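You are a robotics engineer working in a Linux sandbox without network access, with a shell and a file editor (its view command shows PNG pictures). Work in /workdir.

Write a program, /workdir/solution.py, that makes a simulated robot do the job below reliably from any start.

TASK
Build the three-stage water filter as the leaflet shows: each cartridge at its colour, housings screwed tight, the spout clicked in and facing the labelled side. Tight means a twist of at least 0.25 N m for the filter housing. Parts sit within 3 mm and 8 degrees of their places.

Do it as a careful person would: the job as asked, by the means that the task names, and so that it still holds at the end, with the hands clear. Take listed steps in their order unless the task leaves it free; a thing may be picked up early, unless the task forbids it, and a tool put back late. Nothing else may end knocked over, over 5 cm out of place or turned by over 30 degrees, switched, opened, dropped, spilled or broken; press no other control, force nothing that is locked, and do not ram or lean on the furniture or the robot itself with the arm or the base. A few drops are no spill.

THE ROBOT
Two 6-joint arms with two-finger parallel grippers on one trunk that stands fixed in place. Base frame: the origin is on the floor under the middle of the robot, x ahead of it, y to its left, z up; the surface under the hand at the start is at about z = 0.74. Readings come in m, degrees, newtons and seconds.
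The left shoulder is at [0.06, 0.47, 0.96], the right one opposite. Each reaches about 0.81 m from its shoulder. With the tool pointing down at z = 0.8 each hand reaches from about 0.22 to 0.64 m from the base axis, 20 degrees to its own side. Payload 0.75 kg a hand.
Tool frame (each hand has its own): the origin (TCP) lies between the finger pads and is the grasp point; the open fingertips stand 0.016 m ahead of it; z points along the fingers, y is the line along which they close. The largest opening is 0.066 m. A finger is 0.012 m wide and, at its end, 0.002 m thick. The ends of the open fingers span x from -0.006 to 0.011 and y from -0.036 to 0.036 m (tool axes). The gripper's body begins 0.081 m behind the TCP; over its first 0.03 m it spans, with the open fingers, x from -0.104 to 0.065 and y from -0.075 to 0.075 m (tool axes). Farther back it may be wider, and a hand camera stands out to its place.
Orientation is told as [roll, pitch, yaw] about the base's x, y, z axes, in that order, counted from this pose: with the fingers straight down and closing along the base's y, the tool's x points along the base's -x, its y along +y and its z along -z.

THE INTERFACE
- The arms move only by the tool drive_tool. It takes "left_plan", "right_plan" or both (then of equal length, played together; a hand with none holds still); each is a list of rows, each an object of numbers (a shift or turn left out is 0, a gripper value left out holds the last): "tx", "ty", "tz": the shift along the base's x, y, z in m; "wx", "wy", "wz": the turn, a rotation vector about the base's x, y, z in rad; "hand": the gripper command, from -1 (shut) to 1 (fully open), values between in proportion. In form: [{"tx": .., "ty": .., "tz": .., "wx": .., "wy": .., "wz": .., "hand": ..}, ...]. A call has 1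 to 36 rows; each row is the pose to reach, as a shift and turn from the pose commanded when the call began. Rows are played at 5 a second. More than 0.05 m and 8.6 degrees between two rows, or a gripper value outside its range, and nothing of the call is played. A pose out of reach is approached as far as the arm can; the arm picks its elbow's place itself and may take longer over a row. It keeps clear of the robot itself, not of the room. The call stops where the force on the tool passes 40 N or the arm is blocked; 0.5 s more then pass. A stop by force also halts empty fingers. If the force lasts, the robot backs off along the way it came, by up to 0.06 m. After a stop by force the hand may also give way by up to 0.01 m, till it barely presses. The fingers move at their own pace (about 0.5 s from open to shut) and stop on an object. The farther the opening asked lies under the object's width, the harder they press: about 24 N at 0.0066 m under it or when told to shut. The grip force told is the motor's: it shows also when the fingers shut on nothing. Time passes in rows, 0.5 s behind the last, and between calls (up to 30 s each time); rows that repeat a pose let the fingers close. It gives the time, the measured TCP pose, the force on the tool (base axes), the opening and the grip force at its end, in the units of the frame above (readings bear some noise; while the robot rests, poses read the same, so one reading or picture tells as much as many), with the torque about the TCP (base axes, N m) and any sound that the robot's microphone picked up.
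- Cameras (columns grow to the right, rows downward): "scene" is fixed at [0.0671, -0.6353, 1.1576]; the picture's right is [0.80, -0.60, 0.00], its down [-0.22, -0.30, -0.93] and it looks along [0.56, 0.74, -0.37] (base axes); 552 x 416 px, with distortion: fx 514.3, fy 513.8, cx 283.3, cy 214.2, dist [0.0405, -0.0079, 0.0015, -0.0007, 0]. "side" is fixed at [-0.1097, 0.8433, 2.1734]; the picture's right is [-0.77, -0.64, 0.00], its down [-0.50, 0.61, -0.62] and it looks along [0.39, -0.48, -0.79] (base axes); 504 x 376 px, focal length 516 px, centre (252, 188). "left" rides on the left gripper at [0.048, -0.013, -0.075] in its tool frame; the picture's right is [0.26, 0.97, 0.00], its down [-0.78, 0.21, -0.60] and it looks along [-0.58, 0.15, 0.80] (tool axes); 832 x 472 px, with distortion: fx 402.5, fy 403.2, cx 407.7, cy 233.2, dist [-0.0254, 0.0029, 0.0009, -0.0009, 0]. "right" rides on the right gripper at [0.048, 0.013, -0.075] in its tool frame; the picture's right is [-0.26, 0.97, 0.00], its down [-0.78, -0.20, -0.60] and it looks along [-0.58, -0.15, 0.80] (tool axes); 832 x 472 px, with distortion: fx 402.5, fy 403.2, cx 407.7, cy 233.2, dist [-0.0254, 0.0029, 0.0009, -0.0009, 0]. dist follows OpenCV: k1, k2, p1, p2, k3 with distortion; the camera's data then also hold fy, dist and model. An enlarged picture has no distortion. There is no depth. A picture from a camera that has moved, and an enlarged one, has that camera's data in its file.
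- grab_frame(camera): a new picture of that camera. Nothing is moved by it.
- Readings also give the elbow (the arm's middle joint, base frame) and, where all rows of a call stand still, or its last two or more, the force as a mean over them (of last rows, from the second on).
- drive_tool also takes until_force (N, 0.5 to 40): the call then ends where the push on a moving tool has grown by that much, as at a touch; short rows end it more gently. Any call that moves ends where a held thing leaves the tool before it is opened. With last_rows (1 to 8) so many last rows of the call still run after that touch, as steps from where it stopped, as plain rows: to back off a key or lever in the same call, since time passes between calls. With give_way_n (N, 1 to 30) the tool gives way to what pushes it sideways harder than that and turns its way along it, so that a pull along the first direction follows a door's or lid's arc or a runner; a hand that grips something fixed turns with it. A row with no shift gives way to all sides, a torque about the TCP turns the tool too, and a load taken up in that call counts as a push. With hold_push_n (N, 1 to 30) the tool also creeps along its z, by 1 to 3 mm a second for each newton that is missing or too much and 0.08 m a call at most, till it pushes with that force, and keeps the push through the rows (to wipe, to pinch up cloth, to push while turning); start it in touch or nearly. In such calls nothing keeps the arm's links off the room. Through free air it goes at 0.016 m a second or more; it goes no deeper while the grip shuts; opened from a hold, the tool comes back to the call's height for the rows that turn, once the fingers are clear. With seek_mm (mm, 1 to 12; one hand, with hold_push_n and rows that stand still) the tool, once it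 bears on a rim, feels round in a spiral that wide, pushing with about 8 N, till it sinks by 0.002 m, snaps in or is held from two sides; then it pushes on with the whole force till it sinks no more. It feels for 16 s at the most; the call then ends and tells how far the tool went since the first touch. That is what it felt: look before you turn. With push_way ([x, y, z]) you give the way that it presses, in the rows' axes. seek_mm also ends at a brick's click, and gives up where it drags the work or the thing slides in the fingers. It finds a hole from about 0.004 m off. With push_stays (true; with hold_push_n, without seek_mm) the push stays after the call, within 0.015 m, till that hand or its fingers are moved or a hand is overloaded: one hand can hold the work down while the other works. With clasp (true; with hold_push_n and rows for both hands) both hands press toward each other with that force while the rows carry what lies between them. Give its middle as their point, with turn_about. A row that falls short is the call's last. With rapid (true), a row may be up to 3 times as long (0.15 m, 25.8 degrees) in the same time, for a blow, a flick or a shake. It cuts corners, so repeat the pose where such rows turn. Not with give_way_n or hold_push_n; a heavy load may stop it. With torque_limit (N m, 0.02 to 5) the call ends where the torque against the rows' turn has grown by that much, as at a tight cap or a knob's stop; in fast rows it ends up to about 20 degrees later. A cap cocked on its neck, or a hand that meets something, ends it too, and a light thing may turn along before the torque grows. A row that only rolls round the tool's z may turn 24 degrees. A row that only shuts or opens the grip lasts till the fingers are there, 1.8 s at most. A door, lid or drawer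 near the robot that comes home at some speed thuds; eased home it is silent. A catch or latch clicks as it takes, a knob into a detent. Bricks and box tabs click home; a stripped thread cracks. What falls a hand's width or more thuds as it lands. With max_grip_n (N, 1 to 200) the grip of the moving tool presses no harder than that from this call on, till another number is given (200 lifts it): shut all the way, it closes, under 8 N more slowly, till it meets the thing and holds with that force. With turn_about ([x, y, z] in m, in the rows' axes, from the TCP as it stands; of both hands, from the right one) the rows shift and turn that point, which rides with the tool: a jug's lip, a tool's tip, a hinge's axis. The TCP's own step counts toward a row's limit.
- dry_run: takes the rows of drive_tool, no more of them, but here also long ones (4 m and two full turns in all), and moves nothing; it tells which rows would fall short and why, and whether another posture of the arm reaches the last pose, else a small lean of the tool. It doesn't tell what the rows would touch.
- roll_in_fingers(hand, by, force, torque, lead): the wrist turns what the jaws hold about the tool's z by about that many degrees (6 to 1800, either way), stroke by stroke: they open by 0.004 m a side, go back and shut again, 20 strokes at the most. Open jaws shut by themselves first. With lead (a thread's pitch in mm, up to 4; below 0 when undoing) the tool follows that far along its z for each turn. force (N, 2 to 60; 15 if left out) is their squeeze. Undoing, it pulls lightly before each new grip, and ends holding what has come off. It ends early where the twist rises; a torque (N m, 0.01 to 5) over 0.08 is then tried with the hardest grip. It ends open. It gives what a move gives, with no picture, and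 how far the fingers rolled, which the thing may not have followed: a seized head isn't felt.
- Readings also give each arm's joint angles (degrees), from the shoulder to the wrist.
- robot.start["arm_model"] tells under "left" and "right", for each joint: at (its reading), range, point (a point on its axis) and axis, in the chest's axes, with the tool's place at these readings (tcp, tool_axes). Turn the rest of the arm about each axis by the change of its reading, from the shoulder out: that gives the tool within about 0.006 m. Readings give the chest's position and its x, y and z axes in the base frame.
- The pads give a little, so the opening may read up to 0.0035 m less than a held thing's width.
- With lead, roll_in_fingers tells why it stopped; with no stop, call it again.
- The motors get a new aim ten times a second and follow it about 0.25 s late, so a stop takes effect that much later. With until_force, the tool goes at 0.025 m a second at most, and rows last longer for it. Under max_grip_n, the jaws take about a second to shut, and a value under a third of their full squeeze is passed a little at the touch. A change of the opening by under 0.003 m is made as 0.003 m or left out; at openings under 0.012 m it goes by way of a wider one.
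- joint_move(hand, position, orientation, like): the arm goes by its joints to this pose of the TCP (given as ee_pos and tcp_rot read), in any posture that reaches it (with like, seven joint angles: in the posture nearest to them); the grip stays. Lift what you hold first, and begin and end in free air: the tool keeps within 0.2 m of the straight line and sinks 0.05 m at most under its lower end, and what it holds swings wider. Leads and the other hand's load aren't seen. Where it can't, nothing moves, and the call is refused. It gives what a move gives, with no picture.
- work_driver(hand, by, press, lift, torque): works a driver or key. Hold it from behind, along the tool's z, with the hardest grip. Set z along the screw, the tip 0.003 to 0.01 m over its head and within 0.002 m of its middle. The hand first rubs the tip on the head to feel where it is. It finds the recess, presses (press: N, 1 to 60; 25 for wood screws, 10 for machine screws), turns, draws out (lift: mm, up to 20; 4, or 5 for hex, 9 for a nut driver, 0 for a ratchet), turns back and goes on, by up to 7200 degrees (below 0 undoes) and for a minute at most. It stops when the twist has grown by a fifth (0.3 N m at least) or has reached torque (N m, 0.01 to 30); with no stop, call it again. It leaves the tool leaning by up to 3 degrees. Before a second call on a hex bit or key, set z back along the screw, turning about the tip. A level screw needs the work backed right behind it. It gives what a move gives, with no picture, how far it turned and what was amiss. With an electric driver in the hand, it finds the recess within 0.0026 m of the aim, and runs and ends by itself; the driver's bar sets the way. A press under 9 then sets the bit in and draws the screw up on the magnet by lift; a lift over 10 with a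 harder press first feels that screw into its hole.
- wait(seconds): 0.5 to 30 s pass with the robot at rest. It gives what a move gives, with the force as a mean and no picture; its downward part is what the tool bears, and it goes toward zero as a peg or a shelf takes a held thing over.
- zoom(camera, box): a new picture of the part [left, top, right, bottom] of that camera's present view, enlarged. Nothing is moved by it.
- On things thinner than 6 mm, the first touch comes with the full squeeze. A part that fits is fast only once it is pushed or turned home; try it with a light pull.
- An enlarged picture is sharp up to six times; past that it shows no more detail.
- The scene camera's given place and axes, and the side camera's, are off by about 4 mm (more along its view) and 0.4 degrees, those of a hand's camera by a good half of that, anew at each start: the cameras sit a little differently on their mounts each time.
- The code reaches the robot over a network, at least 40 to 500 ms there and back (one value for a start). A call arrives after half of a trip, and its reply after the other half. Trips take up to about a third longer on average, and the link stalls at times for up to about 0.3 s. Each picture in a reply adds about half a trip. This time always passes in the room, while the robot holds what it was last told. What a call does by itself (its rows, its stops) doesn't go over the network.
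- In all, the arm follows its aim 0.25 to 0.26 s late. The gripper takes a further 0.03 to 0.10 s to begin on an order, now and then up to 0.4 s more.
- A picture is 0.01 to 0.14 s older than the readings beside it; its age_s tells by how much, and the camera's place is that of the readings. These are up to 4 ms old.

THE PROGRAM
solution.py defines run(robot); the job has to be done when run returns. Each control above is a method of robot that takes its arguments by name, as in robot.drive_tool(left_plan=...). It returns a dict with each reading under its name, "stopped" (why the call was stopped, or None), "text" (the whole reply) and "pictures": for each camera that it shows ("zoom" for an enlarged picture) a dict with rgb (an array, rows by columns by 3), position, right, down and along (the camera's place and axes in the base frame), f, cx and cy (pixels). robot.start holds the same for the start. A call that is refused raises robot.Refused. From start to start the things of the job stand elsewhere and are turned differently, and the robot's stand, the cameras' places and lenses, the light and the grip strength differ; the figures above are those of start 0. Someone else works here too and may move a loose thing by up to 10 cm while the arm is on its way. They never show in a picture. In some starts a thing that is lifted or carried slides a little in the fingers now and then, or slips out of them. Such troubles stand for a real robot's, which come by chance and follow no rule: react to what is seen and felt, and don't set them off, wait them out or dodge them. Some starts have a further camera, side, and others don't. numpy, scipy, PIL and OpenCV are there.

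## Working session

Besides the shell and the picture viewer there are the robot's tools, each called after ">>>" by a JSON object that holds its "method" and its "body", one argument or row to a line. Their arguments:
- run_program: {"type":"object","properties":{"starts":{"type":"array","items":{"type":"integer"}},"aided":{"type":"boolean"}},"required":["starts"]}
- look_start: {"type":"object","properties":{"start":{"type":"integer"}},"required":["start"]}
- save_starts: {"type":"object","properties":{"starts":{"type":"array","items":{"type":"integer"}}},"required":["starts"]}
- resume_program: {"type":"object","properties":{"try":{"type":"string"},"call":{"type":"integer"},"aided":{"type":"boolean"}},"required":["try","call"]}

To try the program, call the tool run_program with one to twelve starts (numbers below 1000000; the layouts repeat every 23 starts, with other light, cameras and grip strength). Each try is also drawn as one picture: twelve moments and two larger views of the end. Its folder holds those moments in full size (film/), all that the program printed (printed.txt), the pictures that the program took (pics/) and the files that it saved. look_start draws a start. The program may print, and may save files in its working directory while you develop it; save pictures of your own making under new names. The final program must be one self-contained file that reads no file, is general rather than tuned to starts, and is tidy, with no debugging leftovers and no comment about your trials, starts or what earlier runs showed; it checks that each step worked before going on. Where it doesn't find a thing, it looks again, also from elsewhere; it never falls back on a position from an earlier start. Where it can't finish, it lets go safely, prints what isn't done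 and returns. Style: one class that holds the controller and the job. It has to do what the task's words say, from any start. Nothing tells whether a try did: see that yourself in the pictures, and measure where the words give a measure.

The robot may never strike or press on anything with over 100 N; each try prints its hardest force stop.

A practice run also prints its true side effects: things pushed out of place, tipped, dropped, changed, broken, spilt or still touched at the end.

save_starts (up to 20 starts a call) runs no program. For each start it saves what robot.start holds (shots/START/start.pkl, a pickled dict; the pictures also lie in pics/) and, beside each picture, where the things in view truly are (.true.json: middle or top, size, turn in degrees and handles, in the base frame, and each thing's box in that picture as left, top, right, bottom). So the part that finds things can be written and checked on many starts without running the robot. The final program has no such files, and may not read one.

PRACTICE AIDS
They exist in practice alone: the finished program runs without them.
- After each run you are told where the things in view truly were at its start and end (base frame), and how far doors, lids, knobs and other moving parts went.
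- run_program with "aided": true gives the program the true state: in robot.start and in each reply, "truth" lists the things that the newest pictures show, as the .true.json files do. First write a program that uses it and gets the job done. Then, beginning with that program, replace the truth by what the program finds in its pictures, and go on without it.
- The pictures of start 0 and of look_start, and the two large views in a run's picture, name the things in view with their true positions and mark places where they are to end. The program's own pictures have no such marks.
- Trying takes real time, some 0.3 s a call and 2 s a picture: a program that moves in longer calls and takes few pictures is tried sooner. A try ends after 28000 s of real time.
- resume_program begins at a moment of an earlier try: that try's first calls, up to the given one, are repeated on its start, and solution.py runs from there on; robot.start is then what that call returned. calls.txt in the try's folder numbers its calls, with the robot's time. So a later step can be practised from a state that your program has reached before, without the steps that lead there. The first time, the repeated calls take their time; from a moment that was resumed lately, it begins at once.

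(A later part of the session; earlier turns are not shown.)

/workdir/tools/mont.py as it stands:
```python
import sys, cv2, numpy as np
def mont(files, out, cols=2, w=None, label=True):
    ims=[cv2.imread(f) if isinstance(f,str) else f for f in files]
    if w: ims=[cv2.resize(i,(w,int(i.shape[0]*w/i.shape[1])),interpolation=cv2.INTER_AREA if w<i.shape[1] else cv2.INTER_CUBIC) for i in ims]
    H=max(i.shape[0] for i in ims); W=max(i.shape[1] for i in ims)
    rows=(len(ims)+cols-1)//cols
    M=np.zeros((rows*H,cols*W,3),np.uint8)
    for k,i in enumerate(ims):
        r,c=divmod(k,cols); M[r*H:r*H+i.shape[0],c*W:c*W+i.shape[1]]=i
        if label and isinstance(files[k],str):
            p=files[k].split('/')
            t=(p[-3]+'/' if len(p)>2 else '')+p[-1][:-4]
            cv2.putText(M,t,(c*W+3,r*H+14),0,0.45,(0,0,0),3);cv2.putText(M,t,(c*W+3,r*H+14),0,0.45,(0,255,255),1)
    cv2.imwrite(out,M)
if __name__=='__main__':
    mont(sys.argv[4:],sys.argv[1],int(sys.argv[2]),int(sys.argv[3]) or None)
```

```bash
cd /workdir; cat runs/003_start0/printed.txt | cut -c1-1200; ls runs/003_start0/pics
```

```text
/workdir/runs/003_start0 3.13.15 (main, Aug  5 2026, 12:25:43) [GCC 15.3.0] 2 ['.link', 'solution.py', 'printed.txt', 'pics']
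t: 1.3
left_ee_pos: [0.4293, 0.3212, 0.9887]
left_tcp_rot: [0.3, 1.3, -0.2]
left_contact_force: [0.0, -0.5, -0.3]
left_ft_torque: [0.08, 0.03, 0.02]
left_width: 0.066
left_finger_force: 0.2
left_joint angles: [21.9, 9.5, 0.0, 91.5, 0.2, 80.3, 21.7]
left_elbow: [0.161, 0.43, 1.2459]
right_ee_pos: [0.3911, -0.0103, 0.9536]
right_tcp_rot: [-1.7, 1.4, 0.4]
right_contact_force: [0.8, 0.6, 0.0]
right_ft_torque: [-0.06, 0.09, -0.07]
right_width: 0.066
right_finger_force: 0.1
right_joint angles: [54.2, 58.6, 0.0, 14.4, 0.2, 109.2, 53.8]
right_elbow: [0.2281, -0.2371, 1.0649]
right hand out of reach, approached as far as the arm can: row 3 (row 3: the arm is stretched; short by 0.024 m and 0.0 degrees)
right joints allow a turn about the tool's z of: [120.0, -220.0]
chest position: [0.0001, 0.0001, 0.9601]
chest axes: [[1.0, 0.0, 0.0], [0.0, 1.0, 0.0], [0.0, 0.0, 1.0]] ['stopped', 'text', 't', 'left_ee_pos', 'left_tcp_rot', 'left_contact_force', 'left_ft_torque', 'left_width', 'left_finger_force', 'left_joint angles', 'left_elbow', 'right_ee_pos', 'right_tcp_rot', 'right_contact_force', 'right_ft_torque', 'right_width', 'right_finger_force', 'right_joint angles', 'right_elbow', 'right hand out of reach, approached as far as the arm can', "right joints allow a turn about the tool's z of", 'chest position', 'chest axes', 'truth', 'pictures'] [] 0.7202081680297852
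t: 3.1
left_ee_pos: [0.4294, 0.3212, 0.9887]
left_tcp_rot: [0.3, 1.3, -0.1]
left_contact_force: [-0.4, -0.6, 0.5]
left_mean force: [-0.5, -0.18, 0.24]
left_ft_torque: [0.11, 0.04, 0.03]
left_width: 0.066
left_finger_force: 0.0
left_joint angles: [21.9, 9.5, 0.0, 91.5, 0.2, 80.3, 21.7]
left_elbow: [0.161, 0.43, 1.2459]
right_ee_pos: [0.3919, -0.0093, 0.949]
right_tcp_rot: [-1.7, 1.4, 0.4]
right_contact_force: [3.3, 5.7, -1.3]
right_mean force: [3.25, 5.15, -2.52]
right_ft_torque: [-0.03, 0.08, -0.08]
right_width: 0.066
right_finger_force: 0.0
right_joint angles: [54.2, 59.1, 0.0, 14.3, 0.2, 108.8, 53.8]
right_elbow: [0.229, -0.2359, 1.0629]
chest position: [0.0001, 0.0001, 0.9601]
chest axes: [[1.0, 0.0, 0.0], [0.0, 1.0, 0.0], [0.0, 0.0, 1.0]]
3.1 [0.3919, -0.0093, 0.949] [-1.7, 1.4, 0.4] [3.3, 5.7, -1.3] [-0.03, 0.08, -0.08] [54.2, 59.1, 0.0, 14.3, 0.2, 108.8, 53.8] 0.066 None 1.5
tx 1
4.0 [0.3923, -0.0091, 0.9616] [-0.6, 0.6, 0.4] [-4.4, -5.1, 1.3] [0.08, 0.01, -0.11] [54.2, 57.7, 0.0, 14.5, 0.1, 108.6, 53.7] 0.066 None 2.0
5.0 [0.3922, -0.0098, 0.9619] [-0.7, 0.7, 0.5] [-3.9, -4.7, 0.6] [0.07, -0.04, -0.11] [54.1, 58.0, 0.0, 13.9, 0.1, 109.1, 53.6] 0.066 None 2.6
6.0 [0.3925, -0.0103, 0.9597] [-1.0, 0.9, 0.5] [-3.2, -1.8, 1.4] [0.08, -0.03, -0.12] [54.1, 58.6, 0.0, 13.1, 0.1, 109.6, 53.6] 0.066 None 3.2
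6.9 [0.3928, -0.0105, 0.9602] [-1.0, 0.9, 0.5] [-2.0, -3.0, -0.1] [0.09, -0.03, -0.11] [54.0, 58.7, 0.0, 12.9, 0.1, 109.8, 53.5] 0.066 None 3.7
7.8 [0.393, -0.0109, 0.9596] [-1.0, 0.9, 0.5] [-3.0, -3.1, 1.2] [0.06, -0.04, -0.1] [54.0, 58.7, 0.0, 13.0, 0.1, 109.7, 53.5] 0.066 None 4.2
8.7 [0.3931, -0.011, 0.9601] [-1.0, 0.9, 0.5] [-2.9, -2.3, 1.0] [0.1, -0.02, -0.09] [54.0, 58.7, 0.0, 12.8, 0.1, 109.8, 53.5] 0.066 None 4.7
tx -1
9.7 [0.3932, -0.011, 0.9601] [-1.0, 0.8, 0.5] [-2.7, -1.9, 0.9] [0.1, 0.01, -0.13] [54.0, 58.7, 0.0, 12.8, 0.1, 109.8, 53.5] 0.066 None 5.2
10.7 [0.3933, -0.0109, 0.9603] [-1.0, 0.9, 0.5] [-2.0, -1.5, 1.9] [0.03, 0.05, -0.04] [54.0, 58.9, 0.0, 12.5, 0.1, 110.0, 53.5] 0.066 None 5.8
11.6 [0.3933, -0.011, 0.9606] [-1.0, 0.9, 0.5] [-1.8, -2.4, 2.3] [0.11, 0.01, -0.02] [54.0, 58.7, 0.0, 12.8, 0.1, 109.9, 53.5] 0.066 None 6.4
12.5 [0.3939, -0.0106, 0.9496] [-1.7, 1.4, 0.5] [0.9, 1.4, -4.0] [-0.01, 0.07, 0.03] [54.0, 60.3, 0.0, 11.8, 0.1, 110.1, 53.5] 0.066 None 6.9
13.4 [0.3929, -0.0121, 0.9468] [-2.1, 1.7, 0.5] [6.6, 8.1, -0.8] [0.05, -0.03, 0.03] [54.0, 57.6, 0.0, 17.7, 0.1, 107.4, 53.5] 0.066 None 7.4
14.4 [0.394, -0.0104, 0.955] [-0.8, 0.7, 0.5] [7.6, 11.4, -0.3] [-0.03, 0.08, 0.07] [54.0, 55.8, 0.0, 19.7, 0.1, 105.6, 53.5] 0.066 None 7.9
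ty 1
15.3 [0.3931, -0.0118, 0.9514] [-1.5, 1.2, 0.5] [7.4, 10.2, 1.4] [-0.02, 0.05, 0.08] [54.0, 56.2, 0.0, 19.6, 0.1, 106.1, 53.5] 0.066 None 8.4
16.2 [0.3937, -0.0106, 0.9537] [-1.2, 1.0, 0.5] [4.9, 5.5, -0.2] [-0.04, 0.06, 0.11] [54.0, 57.3, 0.0, 16.9, 0.1, 107.4, 53.5] 0.066 None 8.8
17.2 [0.3937, -0.0105, 0.963] [-0.6, 0.5, 0.5] [-3.7, -5.6, -1.0] [0.03, 0.03, 0.08] [54.0, 57.2, 0.0, 15.4, 0.1, 108.2, 53.5] 0.066 None 9.5
18.1 [0.3931, -0.0113, 0.9601] [-1.0, 0.9, 0.5] [-3.0, -6.6, 0.1] [0.13, -0.02, 0.13] [54.0, 57.8, 0.0, 14.8, 0.1, 108.8, 53.5] 0.066 None 10.0
19.1 [0.3937, -0.0101, 0.9596] [-0.8, 0.7, 0.4] [0.9, 1.3, 1.0] [-0.07, 0.08, 0.15] [54.0, 58.2, 0.0, 14.1, 0.1, 108.9, 53.6] 0.066 None 10.5
20.0 [0.3928, -0.0102, 0.9573] [-1.1, 0.9, 0.4] [-3.4, -6.2, 0.0] [0.07, 0.0, 0.11] [54.1, 58.0, 0.0, 14.9, 0.1, 108.6, 53.6] 0.066 None 11.0
ty -1
20.9 [0.393, -0.0102, 0.9483] [-1.8, 1.4, 0.4] [3.9, 4.2, -3.0] [-0.03, 0.04, 0.06] [54.1, 59.5, 0.0, 13.6, 0.1, 109.2, 53.7] 0.066 None 11.5
21.8 [0.3932, -0.0093, 0.9495] [-1.5, 1.2, 0.4] [5.4, 6.4, -1.5] [-0.05, 0.06, 0.06] [54.1, 58.6, 0.0, 15.2, 0.1, 108.1, 53.7] 0.066 None 11.9
22.8 [0.393, -0.0098, 0.9481] [-1.7, 1.3, 0.4] [5.0, 8.1, -0.8] [-0.06, 0.09, 0.04] [54.1, 58.4, 0.0, 15.9, 0.1, 107.9, 53.7] 0.066 None 12.6
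23.7 [0.3929, -0.01, 0.9482] [-1.6, 1.3, 0.4] [6.3, 9.6, -0.4] [-0.06, 0.07, 0.05] [54.1, 57.6, 0.0, 17.4, 0.1, 107.1, 53.7] 0.066 None 13.1
24.7 [0.3918, -0.0114, 0.9507] [-1.5, 1.2, 0.4] [3.7, 5.0, -1.2] [0.07, -0.03, 0.0] [54.1, 55.1, 0.0, 22.0, 0.1, 104.9, 53.7] 0.066 None 13.6
25.6 [0.391, -0.0125, 0.9487] [-1.8, 1.4, 0.4] [-2.2, -2.5, -4.0] [0.08, -0.03, -0.02] [54.1, 55.0, 0.0, 22.4, 0.1, 104.9, 53.7] 0.066 None 14.1
tz 1
26.6 [0.3907, -0.0129, 0.9489] [-1.8, 1.4, 0.4] [-0.7, -0.2, -3.4] [0.1, -0.01, -0.04] [54.1, 54.7, 0.0, 23.0, 0.1, 104.6, 53.7] 0.066 None 14.6
27.5 [0.3912, -0.0126, 0.9498] [-1.8, 1.4, 0.4] [-0.7, 0.5, -2.8] [0.05, -0.04, -0.08] [54.1, 55.2, 0.0, 21.9, 0.1, 105.2, 53.7] 0.066 None 15.1
28.4 [0.3909, -0.013, 0.9501] [-1.9, 1.5, 0.4] [0.4, -0.5, -3.6] [0.07, -0.02, -0.05] [54.1, 55.2, 0.0, 21.8, 0.1, 105.4, 53.7] 0.066 None 15.8
29.5 [0.3922, -0.0112, 0.9556] [-1.3, 1.0, 0.4] [7.0, 8.8, -0.2] [-0.06, 0.05, 0.0] [54.1, 55.9, 0.0, 19.3, 0.1, 106.4, 53.7] 0.066 None 16.4
30.4 [0.3918, -0.0115, 0.9549] [-1.4, 1.1, 0.4] [7.4, 9.9, 0.9] [0.03, 0.03, -0.06] [54.1, 56.2, 0.0, 18.9, 0.1, 106.7, 53.7] 0.066 None 16.8
31.3 [0.3917, -0.0116, 0.9553] [-1.5, 1.2, 0.4] [3.3, 3.9, -2.1] [0.09, 0.01, 0.0] [54.1, 56.9, 0.0, 17.3, 0.1, 107.7, 53.6] 0.066 None 17.3
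tz -1
32.3 [0.3914, -0.0122, 0.954] [-1.6, 1.3, 0.4] [5.6, 6.8, -0.1] [-0.05, 0.04, 0.0] [54.1, 56.1, 0.0, 19.3, 0.1, 106.7, 53.6] 0.066 None 17.8
33.4 [0.3902, -0.0136, 0.9515] [-1.9, 1.5, 0.4] [-2.5, -4.1, -2.8] [0.08, -0.03, -0.02] [54.1, 54.8, 0.0, 22.4, 0.1, 105.3, 53.6] 0.066 None 18.5
34.5 [0.3906, -0.0129, 0.953] [-1.7, 1.4, 0.4] [-2.1, -3.2, -3.4] [0.04, -0.03, -0.01] [54.1, 55.1, 0.0, 21.6, 0.1, 105.6, 53.6] 0.066 None 19.2
35.4 [0.3906, -0.013, 0.9531] [-1.6, 1.3, 0.4] [-0.9, -1.2, -1.7] [0.05, -0.02, -0.02] [54.1, 54.5, 0.0, 22.6, 0.1, 105.0, 53.6] 0.066 None 19.8
36.3 [0.3909, -0.0125, 0.9535] [-1.5, 1.2, 0.4] [-2.7, -3.4, -2.5] [-0.06, 0.05, -0.03] [54.1, 54.8, 0.0, 22.0, 0.1, 105.2, 53.6] 0.066 None 20.3
37.5 [0.3912, -0.0127, 0.9523] [-1.5, 1.2, 0.4] [-4.5, -5.2, -2.7] [0.08, -0.01, -0.03] [54.1, 54.2, 0.0, 23.3, 0.1, 104.4, 53.6] 0.066 None 20.9
taken ['stopped', 'text', 'taken', 'truth', 'pictures'] 21.623774528503418
{'stopped': None, 'text': 'right hand would fall short: row 1, 2 (row 1: the arm is stretched; short by 0.28 m and 0.0 degrees; no clear posture reaches the last pose from here)', 'right hand would fall short': 'row 1, 2 (row 1: the arm is stretched; short by 0.28 m and 0.0 degrees; no clear posture reaches the last pose from here)', 'truth': [{'name': 'filter base', 'centre': [0.503, 0.04, 0.77], 'size': [0.3, 0.1, 0.061], 'yaw': 151.0, 'tilt': 0, 'foot_top_z': [0.74, 0.801]}, {'name': 'sealing ring', 'centre': [0.477, 0.268, 0.753], 'size': [0.057, 0.057, 0.005], 'yaw': -80.0, 'tilt': 0, 'foot_top_z': [0.751, 0.756]}, {'name': 'white filter cartridge', 'centre': [0.634, 0.392, 0.79], 'size': [0.037, 0.039, 0.092], 'yaw': -80.0, 'tilt': 0, 'foot_top_z': [0.744, 0.836]}, {'name': 'sealing ring', 'centre': [0.564, 0.283, 0.753], 'size': [0.057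, 0.057, 0.005], 'yaw': -80.0, 'tilt': 0, 'foot_top_z': [0.751, 0.756]}, {'name': 'black filter cartridge', 'centre': [0.461, 0.361, 0.79], 'size': [0.037, 0.039, 0.092], 'yaw': -80.0, 'tilt': 0, 'foot_top_z': [0.744, 0.836]}, {'name': 'sealing ring', 'centre': [0.651, 0.298, 0.753], 'size': [0.057, 0.057, 0.005], 'yaw': -80.0, 'tilt': 0, 'foot
{'stopped': None, 'text': 'right hand would fall short: row 1 (row 1: the arm is stretched; short by 0.026 m and 0.0 degrees; no clear posture reaches the last pose from here; it does with the tool turned by [30.0, 0.0, 0.0] degrees about the base axes)', 'right hand would fall short': 'row 1 (row 1: the arm is stretched; short by 0.026 m and 0.0 degrees; no clear posture reaches the last pose from here; it does with the tool turned by [30.0, 0.0, 0.0] degrees about the base axes)', 'truth': [{'name': 'filter base', 'centre': [0.503, 0.04, 0.77], 'size': [0.3, 0.1, 0.061], 'yaw': 151.0, 'tilt': 0, 'foot_top_z': [0.74, 0.801]}, {'name': 'sealing ring', 'centre': [0.477, 0.268, 0.753], 'size': [0.057, 0.057, 0.005], 'yaw': -80.0, 'tilt': 0, 'foot_top_z': [0.751, 0.756]}, {'name': 'white filter cartridge', 'centre': [0.634, 0.392, 0.79], 'size': [0.037, 0.039, 0.092], 'yaw': -80.0, 'tilt': 0, 'foot_top_z': [0.744, 0.836]}, {'name': 'sealing ring', 'centre': [0.564, 0.283, 0.753], 'size': [0.057, 0.057, 0.005], 'yaw': -80.0, 'tilt': 0, 'foot_top_z': [0.751, 0.756]}, {'name': 'black filter cartridge', 'centre': [0.461, 0.361, 0.79], 'size': [0.037, 0.039, 0.092], 'yaw': -80.0, 'tilt': 0
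Traceback (most recent call last):
  File "solution.py", line 17, in run
    r=robot.joint_move(hand='right',position=[0.45,0.0,0.9],orientation=[0,0,30]); print(r['text']); short(r)
Refused: it found no way there; nothing moved
000_left.json
000_left.png
000_right.json
000_right.png
000_scene.json
000_scene.png
000_side.json
000_side.png
045_right.json
045_right.png
```

```bash
cd /workdir; mkdir -p dev; cat > dev/kin.py <<'E'
import numpy as np, pickle, time
from scipy.spatial.transform import Rotation as Rot
np.set_printoptions(precision=4,suppress=True,linewidth=200)
D=np.pi/180
SIDE={'left':1,'right':-1}
L1=0.30585; A1=11.22*D; L2=0.3; L3=0.1997
def Rx(a): c,s=np.cos(a),np.sin(a); return np.array([[1,0,0],[0,c,-s],[0,s,c]])
def Ry(a): c,s=np.cos(a),np.sin(a); return np.array([[c,0,s],[0,1,0],[-s,0,c]])
def Rz(a): c,s=np.cos(a),np.sin(a); return np.array([[c,-s,0],[s,c,0],[0,0,1]])
DOWN=np.diag([-1.,1,-1])
def pose(R,p):
    T=np.eye(4);T[:3,:3]=R;T[:3,3]=p;return T
def inv(T): return pose(T[:3,:3].T,-T[:3,:3].T@T[:3,3])
def rv(R): return Rot.from_matrix(R).as_rotvec()
def ex(w): return Rot.from_rotvec(w).as_matrix()
def shoulder(h): return np.array([0.06,0.47*SIDE[h],0.96])
def fk(h,q):
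    R1=Rz(q[0]); e=shoulder(h)+R1@Ry(q[1]+A1)@[0,0,L1]
    R3=R1@Ry(q[1]+q[2]); w=e+R3[:,2]*L2
    R=R3@Rz(q[3])@Ry(q[4])@Rz(q[5])
    return pose(R,w+R[:,2]*L3)
def jac(h,q):
    R1=Rz(q[0]); s=shoulder(h); e=s+R1@Ry(q[1]+A1)@[0,0,L1]
    R3=R1@Ry(q[1]+q[2]); w=e+R3[:,2]*L2; R4=R3@Rz(q[3]); R=R4@Ry(q[4]); p=w+R[:,2]*L3
    ax=np.array([[0,0,1],R1[:,1],R1[:,1],R3[:,2],R4[:,1],R[:,2]]); pt=np.array([s,s,e,w,w,w])
    return np.vstack([np.cross(ax,p-pt).T,ax.T])
def ik(h,T):
    w=T[:3,3]-T[:3,2]*L3-shoulder(h); r=np.hypot(w[0],w[1]); d=np.linalg.norm(w)
    c=(d*d-L1*L1-L2*L2)/(2*L1*L2)
    if abs(c)>1: return None
    b=np.arccos(c); q0=np.arctan2(w[1],w[0])
    u=np.arctan2(r,w[2])-np.arctan2(L2*np.sin(b),L1+L2*np.cos(b))
    M=(Rz(q0)@Ry(u+b)).T@T[:3,:3]
    return np.array([q0,u-A1,b+A1,np.arctan2(M[1,2],M[0,2]),np.arccos(np.clip(M[2,2],-1,1)),np.arctan2(M[2,1],-M[2,0])])
def readq(r,h):
    q=np.array(r[h+'_joint angles'])[[0,1,3,4,5,6]]*D
    if h=='left': q*=[-1,1,1,-1,1,-1]
    return q
def readT(r,h): return pose(Rot.from_euler('xyz',r[h+'_tcp_rot'],degrees=True).as_matrix()@DOWN,r[h+'_ee_pos'])
def diff(A,B): return np.r_[A[:3,3]-B[:3,3],rv(A[:3,:3]@B[:3,:3].T)]
def fineq(r,h):
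    q=readq(r,h); T=readT(r,h); J=jac(h,q); W=np.array([1/4e-5]*3+[1/(0.04*D)]*3)
    s=shoulder(h); e=s+Rz(q[0])@Ry(q[1]+A1)@[0,0,L1]
    A=np.vstack([J*W[:,None],np.eye(6)/(0.04*D)]); b=np.r_[diff(T,fk(h,q))*W,np.zeros(6)]
    return q+np.linalg.lstsq(A,b,rcond=None)[0]
def tool(az,tilt,roll): return Rz(az*D)@Ry(np.pi-tilt*D)@Rz(roll*D)
class Log:
    def __init__(s,robot): s.r=robot; s.start=robot.start; s.Refused=robot.Refused; s.log=[]; s.n=0; s.t0=time.time(); s.note=None
    def __getattr__(s,name):
        def f(**kw):
            s.n+=1
            r=getattr(s.r,name)(**kw)
            d={k:v for k,v in r.items() if k!='pictures'}; d['cams']={c:{k:v for k,v in p.items() if k!='rgb'} for c,p in r.get('pictures',{}).items()}
            s.log.append(dict(n=s.n,call=name,kw=kw,r=d,wall=time.time()-s.t0,note=s.note() if s.note else None)); return r
        return f
    def save(s): pickle.dump(s.log,open('log.pkl','wb'))
class Simple:
    def __init__(s,robot):
        s.r=Log(robot); s.last=robot.start; s.cmd={h:readT(robot.start,h) for h in SIDE}
        s.r.note=lambda:{h:s.cmd[h].copy() for h in SIDE}
    def jm(s,h,T):
        s.cmd[h]=T.copy()
        s.last=s.r.joint_move(hand=h,position=T[:3,3].tolist(),orientation=Rot.from_matrix(T[:3,:3]@DOWN).as_euler('xyz',degrees=True).tolist()); return s.last
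    def play(s,paths,hand=None,**kw):
        n=max(len(p) for p in paths.values())
        for i in range(0,n,36):
            plans={}
            for h,p in paths.items():
                p=(list(p)+[p[-1]]*(n-len(p)))[i:i+36]
                plans[h+'_plan']=[dict(zip(('tx','ty','tz','wx','wy','wz'),map(float,diff(T,s.cmd[h]))),**({} if hand is None else dict(hand=float(hand/0.033-1)))) for T in p]
                s.cmd[h]=p[-1].copy()
            s.last=s.r.drive_tool(**plans,**kw)
            if s.last['stopped']: print('STOP',s.last['stopped']); break
        return s.last
    def jpath(s,h,q1,speed=1):
        q0=ik(h,s.cmd[h]); n=1
        while True:
            P=[fk(h,q0+(q1-q0)*i/n) for i in range(n+1)]
            d=np.array([diff(a,b) for a,b in zip(P[1:],P)])
            if np.linalg.norm(d[:,:3],axis=1).max()<0.04*speed and np.linalg.norm(d[:,3:],axis=1).max()<8*D*speed: return P[1:]
            n+=1
    def goq(s,speed=1,**q): return s.play({h:s.jpath(h,v,speed) for h,v in q.items()})
    def line(s,h,T,step=0.02,**kw):
        d=diff(T,s.cmd[h]); n=max(1,int(np.ceil(max(np.linalg.norm(d[:3])/step,np.linalg.norm(d[3:])/(7*D))))); T0=s.cmd[h]
        return s.play({h:[pose(ex(d[3:]*i/n)@T0[:3,:3],T0[:3,3]+d[:3]*i/n) for i in range(1,n+1)]},**kw)
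E
cat > solution.py <<'E'
import sys; sys.path.insert(0,'/workdir/dev')
from kin import *
def run(robot):
    c=Simple(robot)
    try:
        for h in SIDE: print(diff(fk(h,readq(robot.start,h)),readT(robot.start,h)), ik(h,readT(robot.start,h))/D, readq(robot.start,h)/D)
        c.r.zoom(camera='scene',box=[60,0,290,170])
        for h in SIDE:
            r=c.jm(h,pose(tool(0,10,0),[0.42,0.2*SIDE[h],0.97])); print(r['text'])
        q={h:ik(h,c.cmd[h]) for h in SIDE}
        for step,n in ((0.2,10),(-0.2,16),(0.2,16),(-1,4),(1,4),(-5,2),(5,2)):
            for i in range(n):
                for h in SIDE: q[h]=q[h]+step*D*np.array([1,1,-1,1,1,1])
                c.goq(**q)
            c.r.wait(seconds=1);c.r.wait(seconds=3)
    finally: c.r.save()
E
```

```text
(no output)
```

>>> {"method": "run_program", "body": {
  "starts": [2]
}}

```text
start 2: the program ran to its end; ended at 105 s after 71 calls; force stops 0; side effects: none; picture: runs/004_start2/film.png
truly, at the start (base frame, m): filter base middle [0.565, 0.04, 0.77], turned 94.0 degrees; sealing ring middle [0.48, 0.319, 0.753], turned -93.0 degrees; white filter cartridge middle [0.66, 0.406, 0.79], turned -93.0 degrees; sealing ring middle [0.568, 0.315, 0.753], turned -93.0 degrees; black filter cartridge middle [0.484, 0.414, 0.79], turned -93.0 degrees; sealing ring middle [0.656, 0.311, 0.753], turned -93.0 degrees; orange filter cartridge middle [0.572, 0.41, 0.79], turned -93.0 degrees; filter housing middle [0.474, -0.239, 0.772], turned -103.0 degrees; filter housing middle [0.577, -0.221, 0.801], turned -93.0 degrees; filter housing middle [0.665, -0.225, 0.801], turned -93.0 degrees; filter spout middle [0.571, -0.321, 0.818], turned -93.0 degrees; cartridge tray middle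 [0.57, 0.36, 0.747], turned -93.0 degrees; housing tray middle [0.575, -0.266, 0.751], turned -93.0 degrees
truly, at the end (base frame, m): filter base middle [0.565, 0.04, 0.77], turned 94.0 degrees; sealing ring middle [0.48, 0.319, 0.753], turned -93.0 degrees; white filter cartridge middle [0.66, 0.406, 0.79], turned -93.0 degrees; sealing ring middle [0.568, 0.315, 0.753], turned -93.0 degrees; black filter cartridge middle [0.484, 0.414, 0.79], turned -93.0 degrees; sealing ring middle [0.656, 0.311, 0.753], turned -93.0 degrees; orange filter cartridge middle [0.572, 0.41, 0.79], turned -93.0 degrees; filter housing middle [0.474, -0.239, 0.772], turned -103.0 degrees; filter housing middle [0.577, -0.221, 0.801], turned -93.0 degrees; filter housing middle [0.665, -0.225, 0.801], turned -93.0 degrees; filter spout middle [0.571, -0.321, 0.818], turned -93.0 degrees; housing tray middle [0.575, -0.266, 0.751], turned -93.0 degrees; cartridge tray middle [0.57, 0.36, 0.747], turned -93.0 degrees; water filter leaflet middle [0.833, 0.062, 0.873], turned -91.0 degrees
[ 0.0003  0.0001  0.0004 -0.0007  0.0001 -0.0001] [-19.7469  12.5617  84.0262   0.1392  84.5216 -19.4571] [-19.7  12.6  83.9   0.1  84.6 -19.4]
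[ 0.0002 -0.0003  0.0001 -0.0008  0.0001 -0.0001] [55.2242 32.6948 49.6202  0.0228 99.0449 54.9198] [55.2 32.7 49.6  0.  99.1 54.9]
t: 1.9
left_ee_pos: [0.4185, 0.2006, 0.967]
left_tcp_rot: [0.5, -9.3, -0.5]
left_contact_force: [1.1, -0.1, 3.5]
left_ft_torque: [0.01, 0.11, -0.07]
left_width: 0.066
left_finger_force: 0.0
left_joint angles: [39.7, 14.5, 0.0, 89.3, -6.7, 69.5, 41.2]
left_elbow: [0.162, 0.3851, 1.235]
right_ee_pos: [0.3475, -0.0558, 1.021]
right_tcp_rot: [-1.2, 0.9, 0.3]
right_contact_force: [-3.9, -5.9, -2.9]
right_ft_torque: [-0.01, -0.1, -0.02]
right_width: 0.066
right_finger_force: 0.0
right_joint angles: [55.2, 32.7, 0.0, 49.5, 0.0, 99.3, 54.9]
right_elbow: [0.1808, -0.296, 1.1801]
chest position: [0.0002, 0.0, 0.9601]
chest axes: [[1.0, 0.0, 0.0], [0.0, 1.0, 0.0], [0.0, 0.0, 1.0]]
t: 3.8
left_ee_pos: [0.419, 0.2003, 0.9662]
left_tcp_rot: [0.5, -9.4, -0.4]
left_contact_force: [1.3, -0.8, 2.9]
left_ft_torque: [0.11, 0.04, -0.15]
left_width: 0.066
left_finger_force: 0.1
left_joint angles: [39.7, 14.6, 0.0, 89.4, -6.7, 69.2, 41.3]
left_elbow: [0.162, 0.3851, 1.235]
right_ee_pos: [0.4178, -0.1991, 0.9562]
right_tcp_rot: [-1.1, -8.2, 0.0]
right_contact_force: [8.5, 7.0, 0.6]
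right_ft_torque: [0.02, 0.1, -0.13]
right_width: 0.066
right_finger_force: 0.0
right_joint angles: [39.9, 15.9, 0.0, 89.2, -6.5, 69.4, 41.9]
right_elbow: [0.167, -0.381, 1.2321]
chest position: [0.0002, 0.0, 0.9601]
chest axes: [[1.0, 0.0, 0.0], [0.0, 1.0, 0.0], [0.0, 0.0, 1.0]]
```

```bash
cd /workdir; head -3 runs/004_start2/printed.txt; cat > dev/showlog.py <<'E'
import sys; sys.path.insert(0,'/workdir/dev')
from kin import *
np.set_printoptions(precision=2,suppress=True,linewidth=200,sign=' ',floatmode='fixed')
L=pickle.load(open(sys.argv[1]+'/log.pkl','rb')); h=sys.argv[2]
for e in L:
    r=e['r']
    if 't' not in r: continue
    q=fineq(r,h); qc=ik(h,e['note'][h]); tau=jac(h,q).T@np.r_[r[h+'_contact_force'],r[h+'_ft_torque']]
    print(e['n'],e['call'][:4],r['t'],'%.0f'%e['wall'],'%.2f'%(qc[1]/D),(q-qc)/D,tau)
E
python3 dev/showlog.py runs/004_start2 right
```

```text
[ 0.0003  0.0001  0.0004 -0.0007  0.0001 -0.0001] [-19.7469  12.5617  84.0262   0.1392  84.5216 -19.4571] [-19.7  12.6  83.9   0.1  84.6 -19.4]
[ 0.0002 -0.0003  0.0001 -0.0008  0.0001 -0.0001] [55.2242 32.6948 49.6202  0.0228 99.0449 54.9198] [55.2 32.7 49.6  0.  99.1 54.9]
t: 1.9
2 join 1.9 2 32.69 [-0.00  0.04 -0.10  0.01  0.24 -0.01] [-0.10  0.98  1.92 -0.12  1.35  0.02]
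3 join 3.8 3 14.14 [ 0.15  1.76 -0.06  0.31  0.43  0.19] [ 0.07 -0.25 -3.16  0.02 -2.12  0.13]
4 driv 4.9 3 14.34 [-0.04  1.38  0.36 -0.01  0.04 -0.03] [ 0.08  0.57 -1.49  0.01 -1.23 -0.00]
5 driv 6.0 4 14.54 [-0.23  1.16  0.58 -0.21 -0.13 -0.22] [-0.03  0.61 -0.16 -0.14 -0.48 -0.10]
6 driv 7.2 5 14.74 [-0.39  0.98  0.71  0.03 -0.11 -0.39] [-0.28  0.78  0.68 -0.17  0.08 -0.04]
7 driv 8.3 5 14.94 [-0.23  0.78  0.91 -0.13 -0.20 -0.27] [-0.44  0.88  1.56 -0.23  0.65 -0.08]
8 driv 9.4 6 15.14 [-0.43  0.57  1.07  0.05 -0.20 -0.39] [-0.59  0.90  2.71 -0.22  1.51 -0.09]
9 driv 10.5 7 15.34 [-0.36  0.35  1.15 -0.10 -0.35 -0.42] [-0.41  0.81  2.63 -0.17  1.49 -0.10]
10 driv 11.5 7 15.54 [-0.37  0.49  0.84 -0.09  0.13 -0.37] [-0.46  0.84  3.38 -0.19  2.01 -0.11]
11 driv 12.6 8 15.74 [-0.13  0.30  1.02 -0.28 -0.09 -0.21] [-0.60  0.43  2.60 -0.31  1.70 -0.13]
12 driv 13.7 9 15.94 [-0.35  0.48  0.92 -0.00  0.02 -0.40] [-0.25 -0.10  1.60 -0.20  1.25 -0.11]
13 driv 14.8 9 16.14 [-0.33  0.23  1.15 -0.11 -0.23 -0.40] [-0.44  0.32  1.55 -0.29  1.07 -0.11]
14 wait 16.7 10 16.14 [-0.31  0.24  1.14 -0.08 -0.26 -0.40] [-0.27  0.23  1.51 -0.17  1.08 -0.11]
15 wait 20.6 12 16.14 [-0.21  0.33  1.01 -0.08 -0.28 -0.30] [-0.58 -0.22  0.93 -0.34  0.84 -0.11]
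16 driv 21.7 13 15.94 [ 0.00  0.55  0.78  0.12 -0.06 -0.09] [-0.49  0.32  1.35 -0.17  0.87  0.01]
17 driv 22.8 14 15.74 [ 0.21  0.74  0.57  0.33  0.13 -0.09] [ 0.47  0.66  1.76  0.27  0.92  0.08]
18 driv 23.9 14 15.54 [ 0.30  0.94  0.40  0.24  0.03  0.01] [ 0.27 -0.38 -1.71  0.21 -0.97  0.11]
19 driv 24.9 15 15.34 [ 0.34  1.16  0.21  0.47  0.21  0.02] [ 0.33 -0.41 -1.72  0.16 -0.99  0.07]
20 driv 26.0 16 15.14 [ 0.33  1.35  0.04  0.41  0.18  0.06] [ 0.49 -0.73 -2.73  0.24 -1.57  0.14]
21 driv 27.1 16 14.94 [ 0.43  1.49  0.23  0.31  0.15  0.18] [ 0.49 -0.07 -2.70  0.24 -1.88  0.10]
22 driv 28.2 17 14.74 [ 0.20  1.68  0.03  0.50  0.36 -0.08] [ 0.29  0.13 -2.09  0.17 -1.58  0.12]
23 driv 29.3 18 14.54 [ 0.33  1.70  0.20  0.16 -0.11  0.10] [ 0.50 -0.19 -3.09  0.15 -2.06  0.05]
24 driv 30.4 18 14.34 [ 0.32  1.72  0.06  0.33  0.02  0.19] [ 0.17  0.16 -2.78  0.03 -2.07  0.07]
25 driv 31.5 19 14.14 [ 0.25  1.83 -0.04  0.39  0.34  0.04] [ 0.26  0.55 -1.73  0.16 -1.57  0.10]
26 driv 32.6 19 13.94 [ 0.21  1.68  0.03  0.59  0.22 -0.09] [ 0.79 -0.02 -2.92  0.29 -2.04  0.09]
27 driv 33.7 20 13.74 [ 0.36  1.75 -0.01  0.02  0.31  0.04] [ 0.67 -0.02 -2.88  0.18 -2.02  0.02]
28 driv 34.8 21 13.54 [ 0.33  1.70  0.10  0.22  0.28  0.08] [ 0.77  0.16 -2.65  0.37 -1.92  0.13]
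29 driv 35.8 21 13.34 [ 0.18  1.71  0.11  0.38  0.23 -0.09] [ 0.62  0.33 -2.12  0.26 -1.73  0.09]
30 driv 37.0 22 13.14 [ 0.35  1.62  0.18  0.11 -0.00 -0.00] [ 0.39 -0.21 -2.81  0.06 -1.85  0.04]
31 driv 38.1 23 12.94 [ 0.35  1.81 -0.01  0.29  0.21  0.20] [ 0.38  0.08 -2.50  0.09 -1.74  0.08]
32 wait 40.0 24 12.94 [ 0.23  1.75  0.01  0.28  0.21  0.09] [ 0.61  0.10 -2.06  0.22 -1.46  0.09]
33 wait 43.9 26 12.94 [ 0.19  1.68  0.08  0.26  0.19  0.08] [ 0.35  0.33 -1.83  0.11 -1.42  0.05]
34 driv 44.9 26 13.14 [-0.01  1.45  0.31  0.05 -0.08 -0.12] [ 0.05  0.13 -2.06 -0.06 -1.48 -0.04]
35 driv 46.0 27 13.34 [-0.21  1.27  0.49 -0.11 -0.17 -0.33] [-0.03  0.52 -1.20 -0.18 -1.12 -0.09]
36 driv 47.1 28 13.54 [-0.41  1.04  0.73  0.12  0.03 -0.47] [ 0.05  0.81  0.88 -0.00  0.20 -0.04]
37 driv 48.2 28 13.74 [-0.27  0.80  0.93 -0.08 -0.00 -0.20] [-0.36  0.96  1.50 -0.07  0.56 -0.06]
38 driv 49.2 29 13.94 [-0.29  0.62  1.08 -0.31 -0.02 -0.12] [-0.63  1.18  2.69 -0.18  1.35 -0.08]
39 driv 50.3 30 14.14 [-0.43  0.47  0.82  0.01  0.09 -0.30] [-0.08  1.10  3.06  0.04  1.61 -0.06]
40 driv 51.4 30 14.34 [-0.31  0.37  1.01 -0.17 -0.11 -0.19] [-0.44  0.48  2.17 -0.20  1.41 -0.12]
41 driv 52.5 31 14.54 [-0.37  0.47  1.09 -0.10 -0.03 -0.32] [-0.53  0.66  2.88 -0.19  1.70 -0.11]
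42 driv 53.7 32 14.74 [-0.22  0.39  1.12 -0.29 -0.25 -0.10] [-0.20  1.02  2.96 -0.08  1.62 -0.13]
43 driv 54.8 32 14.94 [-0.36  0.35  1.22 -0.06 -0.43 -0.20] [-0.20  0.65  2.80 -0.08  1.76 -0.11]
44 driv 55.9 33 15.14 [-0.39  0.52  0.87  0.03 -0.02 -0.27] [-1.18  0.81  3.15 -0.47  1.85 -0.10]
45 driv 57.0 34 15.34 [-0.35  0.26  1.08 -0.22 -0.20 -0.20] [-0.72  0.49  1.79 -0.33  1.07 -0.11]
46 driv 58.1 34 15.54 [-0.39  0.38  0.89 -0.19  0.12 -0.17] [-0.81  0.79  3.02 -0.36  1.78 -0.14]
47 driv 59.2 35 15.74 [-0.22  0.34  1.02 -0.27 -0.05 -0.10] [-0.64  0.61  2.81 -0.28  1.80 -0.11]
48 driv 60.5 36 15.94 [-0.43  0.47  0.84  0.08  0.22 -0.20] [-0.37  0.68  3.05 -0.17  1.86 -0.08]
49 driv 61.6 37 16.14 [-0.19  0.34  0.97 -0.12  0.01 -0.09] [-0.51  0.60  2.87 -0.19  1.80 -0.11]
50 wait 63.5 38 16.14 [-0.18  0.37  0.90 -0.11  0.03 -0.08] [-0.34  0.41  2.65 -0.15  1.73 -0.10]
51 wait 67.4 40 16.14 [-0.14  0.39  0.82 -0.10  0.03 -0.12] [-0.31  0.50  2.32 -0.17  1.41 -0.13]
52 driv 68.6 41 15.14 [ 0.31  1.43 -0.22  0.20  0.57  0.08] [ 0.25 -0.49 -2.01  0.22 -1.19  0.16]
53 driv 69.7 42 14.14 [ 0.33  1.75  0.07  0.18  0.19  0.46] [ 0.33 -0.10 -3.00  0.11 -2.07  0.10]
54 driv 70.8 42 13.14 [ 0.27  1.88 -0.11  0.32  0.40  0.11] [ 0.36  0.11 -2.99  0.11 -2.15  0.10]
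55 driv 71.9 43 12.14 [ 0.23  1.79 -0.13  0.25  0.37 -0.08] [ 0.64 -0.12 -2.92  0.19 -1.99  0.06]
56 wait 73.9 44 12.14 [ 0.21  1.62  0.08  0.03  0.21 -0.09] [ 0.51 -0.17 -2.77  0.01 -1.84 -0.06]
57 wait 77.8 46 12.14 [ 0.19  1.56  0.15  0.03  0.22 -0.10] [ 0.38 -0.08 -2.13  0.01 -1.44 -0.04]
58 driv 78.9 47 13.14 [-0.44  0.56  1.10 -0.08 -0.27 -0.41] [-0.23  0.85  2.18 -0.13  1.12 -0.10]
59 driv 80.0 48 14.14 [-0.46  0.20  1.24  0.06 -0.12 -0.27] [-0.52  0.82  2.89 -0.19  1.63 -0.13]
60 driv 81.1 49 15.14 [-0.28  0.29  1.24 -0.16 -0.38 -0.18] [-0.18  0.78  2.95 -0.12  1.74 -0.15]
61 driv 82.2 50 16.14 [-0.29  0.33  1.15 -0.04 -0.15 -0.29] [-0.55  0.80  3.04 -0.22  1.81 -0.08]
62 wait 84.1 51 16.14 [-0.25  0.46  1.00 -0.07 -0.07 -0.17] [-0.33  0.80  2.22 -0.15  1.19 -0.10]
63 wait 87.9 54 16.14 [-0.26  0.50  0.93 -0.06 -0.09 -0.18] [-0.37  0.49  1.84 -0.15  1.06 -0.07]
64 driv 89.2 55 11.14 [-0.03  1.76 -0.19  0.30  0.53 -0.00] [ 0.37 -0.15 -2.76  0.08 -1.82  0.10]
65 driv 90.5 56 6.14 [ 0.18  1.92 -0.57  0.50  0.75  0.00] [ 0.46 -0.09 -2.64 -0.00 -1.72  0.07]
66 wait 92.4 57 6.14 [ 0.16  1.87 -0.49  0.44  0.72  0.01] [ 0.74  0.18 -2.32  0.19 -1.61  0.09]
67 wait 96.3 60 6.14 [ 0.14  1.84 -0.43  0.42  0.72  0.01] [ 0.77  0.23 -2.29  0.22 -1.62  0.16]
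68 driv 97.6 61 11.14 [-0.14  0.23  1.35 -0.13 -0.30 -0.20] [-0.42  0.66  2.87 -0.06  1.70 -0.06]
69 driv 98.8 62 16.14 [-0.19  0.29  1.14  0.02 -0.27 -0.50] [-0.23  0.88  3.16 -0.14  1.85 -0.12]
70 wait 100.7 63 16.14 [-0.14  0.39  1.01  0.03 -0.20 -0.38] [-0.66  0.51  2.93 -0.20  1.83 -0.03]
71 wait 104.6 66 16.14 [-0.13  0.43  0.89  0.08 -0.20 -0.44] [-0.28  0.47  2.45 -0.18  1.52 -0.12]
```

```bash
cd /workdir; cat >> dev/kin.py <<'E'
def proj(p,X):
    X=np.asarray(X,float)-p['position']; z=X@np.asarray(p['along']); x=X@np.asarray(p['right'])/z; y=X@np.asarray(p['down'])/z
    if p.get('dist') is not None:
        k1,k2,p1,p2,k3=p['dist']; r2=x*x+y*y; k=1+r2*(k1+r2*(k2+r2*k3))
        x,y=x*k+2*p1*x*y+p2*(r2+2*x*x),y*k+p1*(r2+2*y*y)+2*p2*x*y
    return np.stack([p['f']*x+p['cx'],p.get('fy',p['f'])*y+p['cy']],-1)
def zoomat(c,cam,X,size):
    p=c.r.start['pictures'][cam]; u,v=proj(p,X); H,W=p['rgb'].shape[:2]
    s=max(size/2*p['f']/np.linalg.norm(np.array(X)-p['position']),W/12); t=s*H/W
    u=np.clip(u,s,W-s); v=np.clip(v,t,H-t)
    return c.r.zoom(camera=cam,box=[int(u-s),int(v-t),int(u+s),int(v+t)])
E
cat > solution.py <<'E'
import sys; sys.path.insert(0,'/workdir/dev')
from kin import *
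def run(robot):
    c=Simple(robot)
    try:
        c.jm('left',pose(tool(0,0,0),[0.35,0.6,1.0]))
        c.jm('right',pose(tool(0,0,0),[0.3,-0.2,1.05]))
        for cam in ('scene','side'):
            for X,s in (([0.565,0.04,0.77],0.3),([0.571,-0.05,0.78],0.1),([0.558,0.13,0.78],0.1),([0.48,0.319,0.753],0.1),([0.572,0.41,0.79],0.1),([0.577,-0.221,0.801],0.19),([0.571,-0.321,0.818],0.24),([0.474,-0.26,0.772],0.16)):
                zoomat(c,cam,X,s)
        for roll in (0,-90):
            c.jm('right',pose(tool(56,0,roll),[0.4,-0.25,0.86]))
            zoomat(c,'scene',[0.4,-0.25,0.95],0.36)
    finally: c.r.save()
E
```

```text
(no output)
```

>>> {"method": "run_program", "body": {
  "starts": [2],
  "aided": true
}}

```text
start 2: the program ran to its end; ended at 19 s after 22 calls; force stops 0; side effects: none; picture: runs/005_start2/film.png
truly, at the start (base frame, m): filter base middle [0.565, 0.04, 0.77], turned 94.0 degrees; sealing ring middle [0.48, 0.319, 0.753], turned -93.0 degrees; white filter cartridge middle [0.66, 0.406, 0.79], turned -93.0 degrees; sealing ring middle [0.568, 0.315, 0.753], turned -93.0 degrees; black filter cartridge middle [0.484, 0.414, 0.79], turned -93.0 degrees; sealing ring middle [0.656, 0.311, 0.753], turned -93.0 degrees; orange filter cartridge middle [0.572, 0.41, 0.79], turned -93.0 degrees; filter housing middle [0.474, -0.239, 0.772], turned -103.0 degrees; filter housing middle [0.577, -0.221, 0.801], turned -93.0 degrees; filter housing middle [0.665, -0.225, 0.801], turned -93.0 degrees; filter spout middle [0.571, -0.321, 0.818], turned -93.0 degrees; cartridge tray middle [0.57, 0.36, 0.747], turned -93.0 degrees; housing tray middle [0.575, -0.266, 0.751], turned -93.0 degrees
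truly, at the end (base frame, m): filter base middle [0.565, 0.04, 0.77], turned 94.0 degrees; sealing ring middle [0.48, 0.319, 0.753], turned -93.0 degrees; white filter cartridge middle [0.66, 0.406, 0.79], turned -93.0 degrees; sealing ring middle [0.568, 0.315, 0.753], turned -93.0 degrees; black filter cartridge middle [0.484, 0.414, 0.79], turned -93.0 degrees; sealing ring middle [0.656, 0.311, 0.753], turned -93.0 degrees; orange filter cartridge middle [0.572, 0.41, 0.79], turned -93.0 degrees; filter housing middle [0.474, -0.239, 0.772], turned -103.0 degrees; filter housing middle [0.577, -0.221, 0.801], turned -93.0 degrees; filter housing middle [0.665, -0.225, 0.801], turned -93.0 degrees; filter spout middle [0.571, -0.321, 0.818], turned -93.0 degrees; housing tray middle [0.575, -0.266, 0.751], turned -93.0 degrees; cartridge tray middle [0.57, 0.36, 0.747], turned -93.0 degrees
```

```bash
cd /workdir; ls runs/005_start2/pics/*zoom.png | tr '\n' ' '; python3 tools/mont.py tmp/a.png 3 0 $(ls runs/005_start2/pics/*zoom.png | head -8) runs/005_start2/pics/020_zoom.png;  python3 tools/mont.py tmp/b.png 3 0 $(ls runs/005_start2/pics/*zoom.png | tail -n +9 | head -8) runs/005_start2/pics/022_zoom.png
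```

```text
runs/005_start2/pics/003_zoom.png runs/005_start2/pics/004_zoom.png runs/005_start2/pics/005_zoom.png runs/005_start2/pics/007_zoom.png runs/005_start2/pics/008_zoom.png runs/005_start2/pics/009_zoom.png runs/005_start2/pics/010_zoom.png runs/005_start2/pics/011_zoom.png runs/005_start2/pics/012_zoom.png runs/005_start2/pics/013_zoom.png runs/005_start2/pics/014_zoom.png runs/005_start2/pics/015_zoom.png runs/005_start2/pics/017_zoom.png runs/005_start2/pics/018_zoom.png runs/005_start2/pics/019_zoom.png runs/005_start2/pics/020_zoom.png runs/005_start2/pics/022_zoom.png runs/005_start2/pics/025_zoom.png 
```

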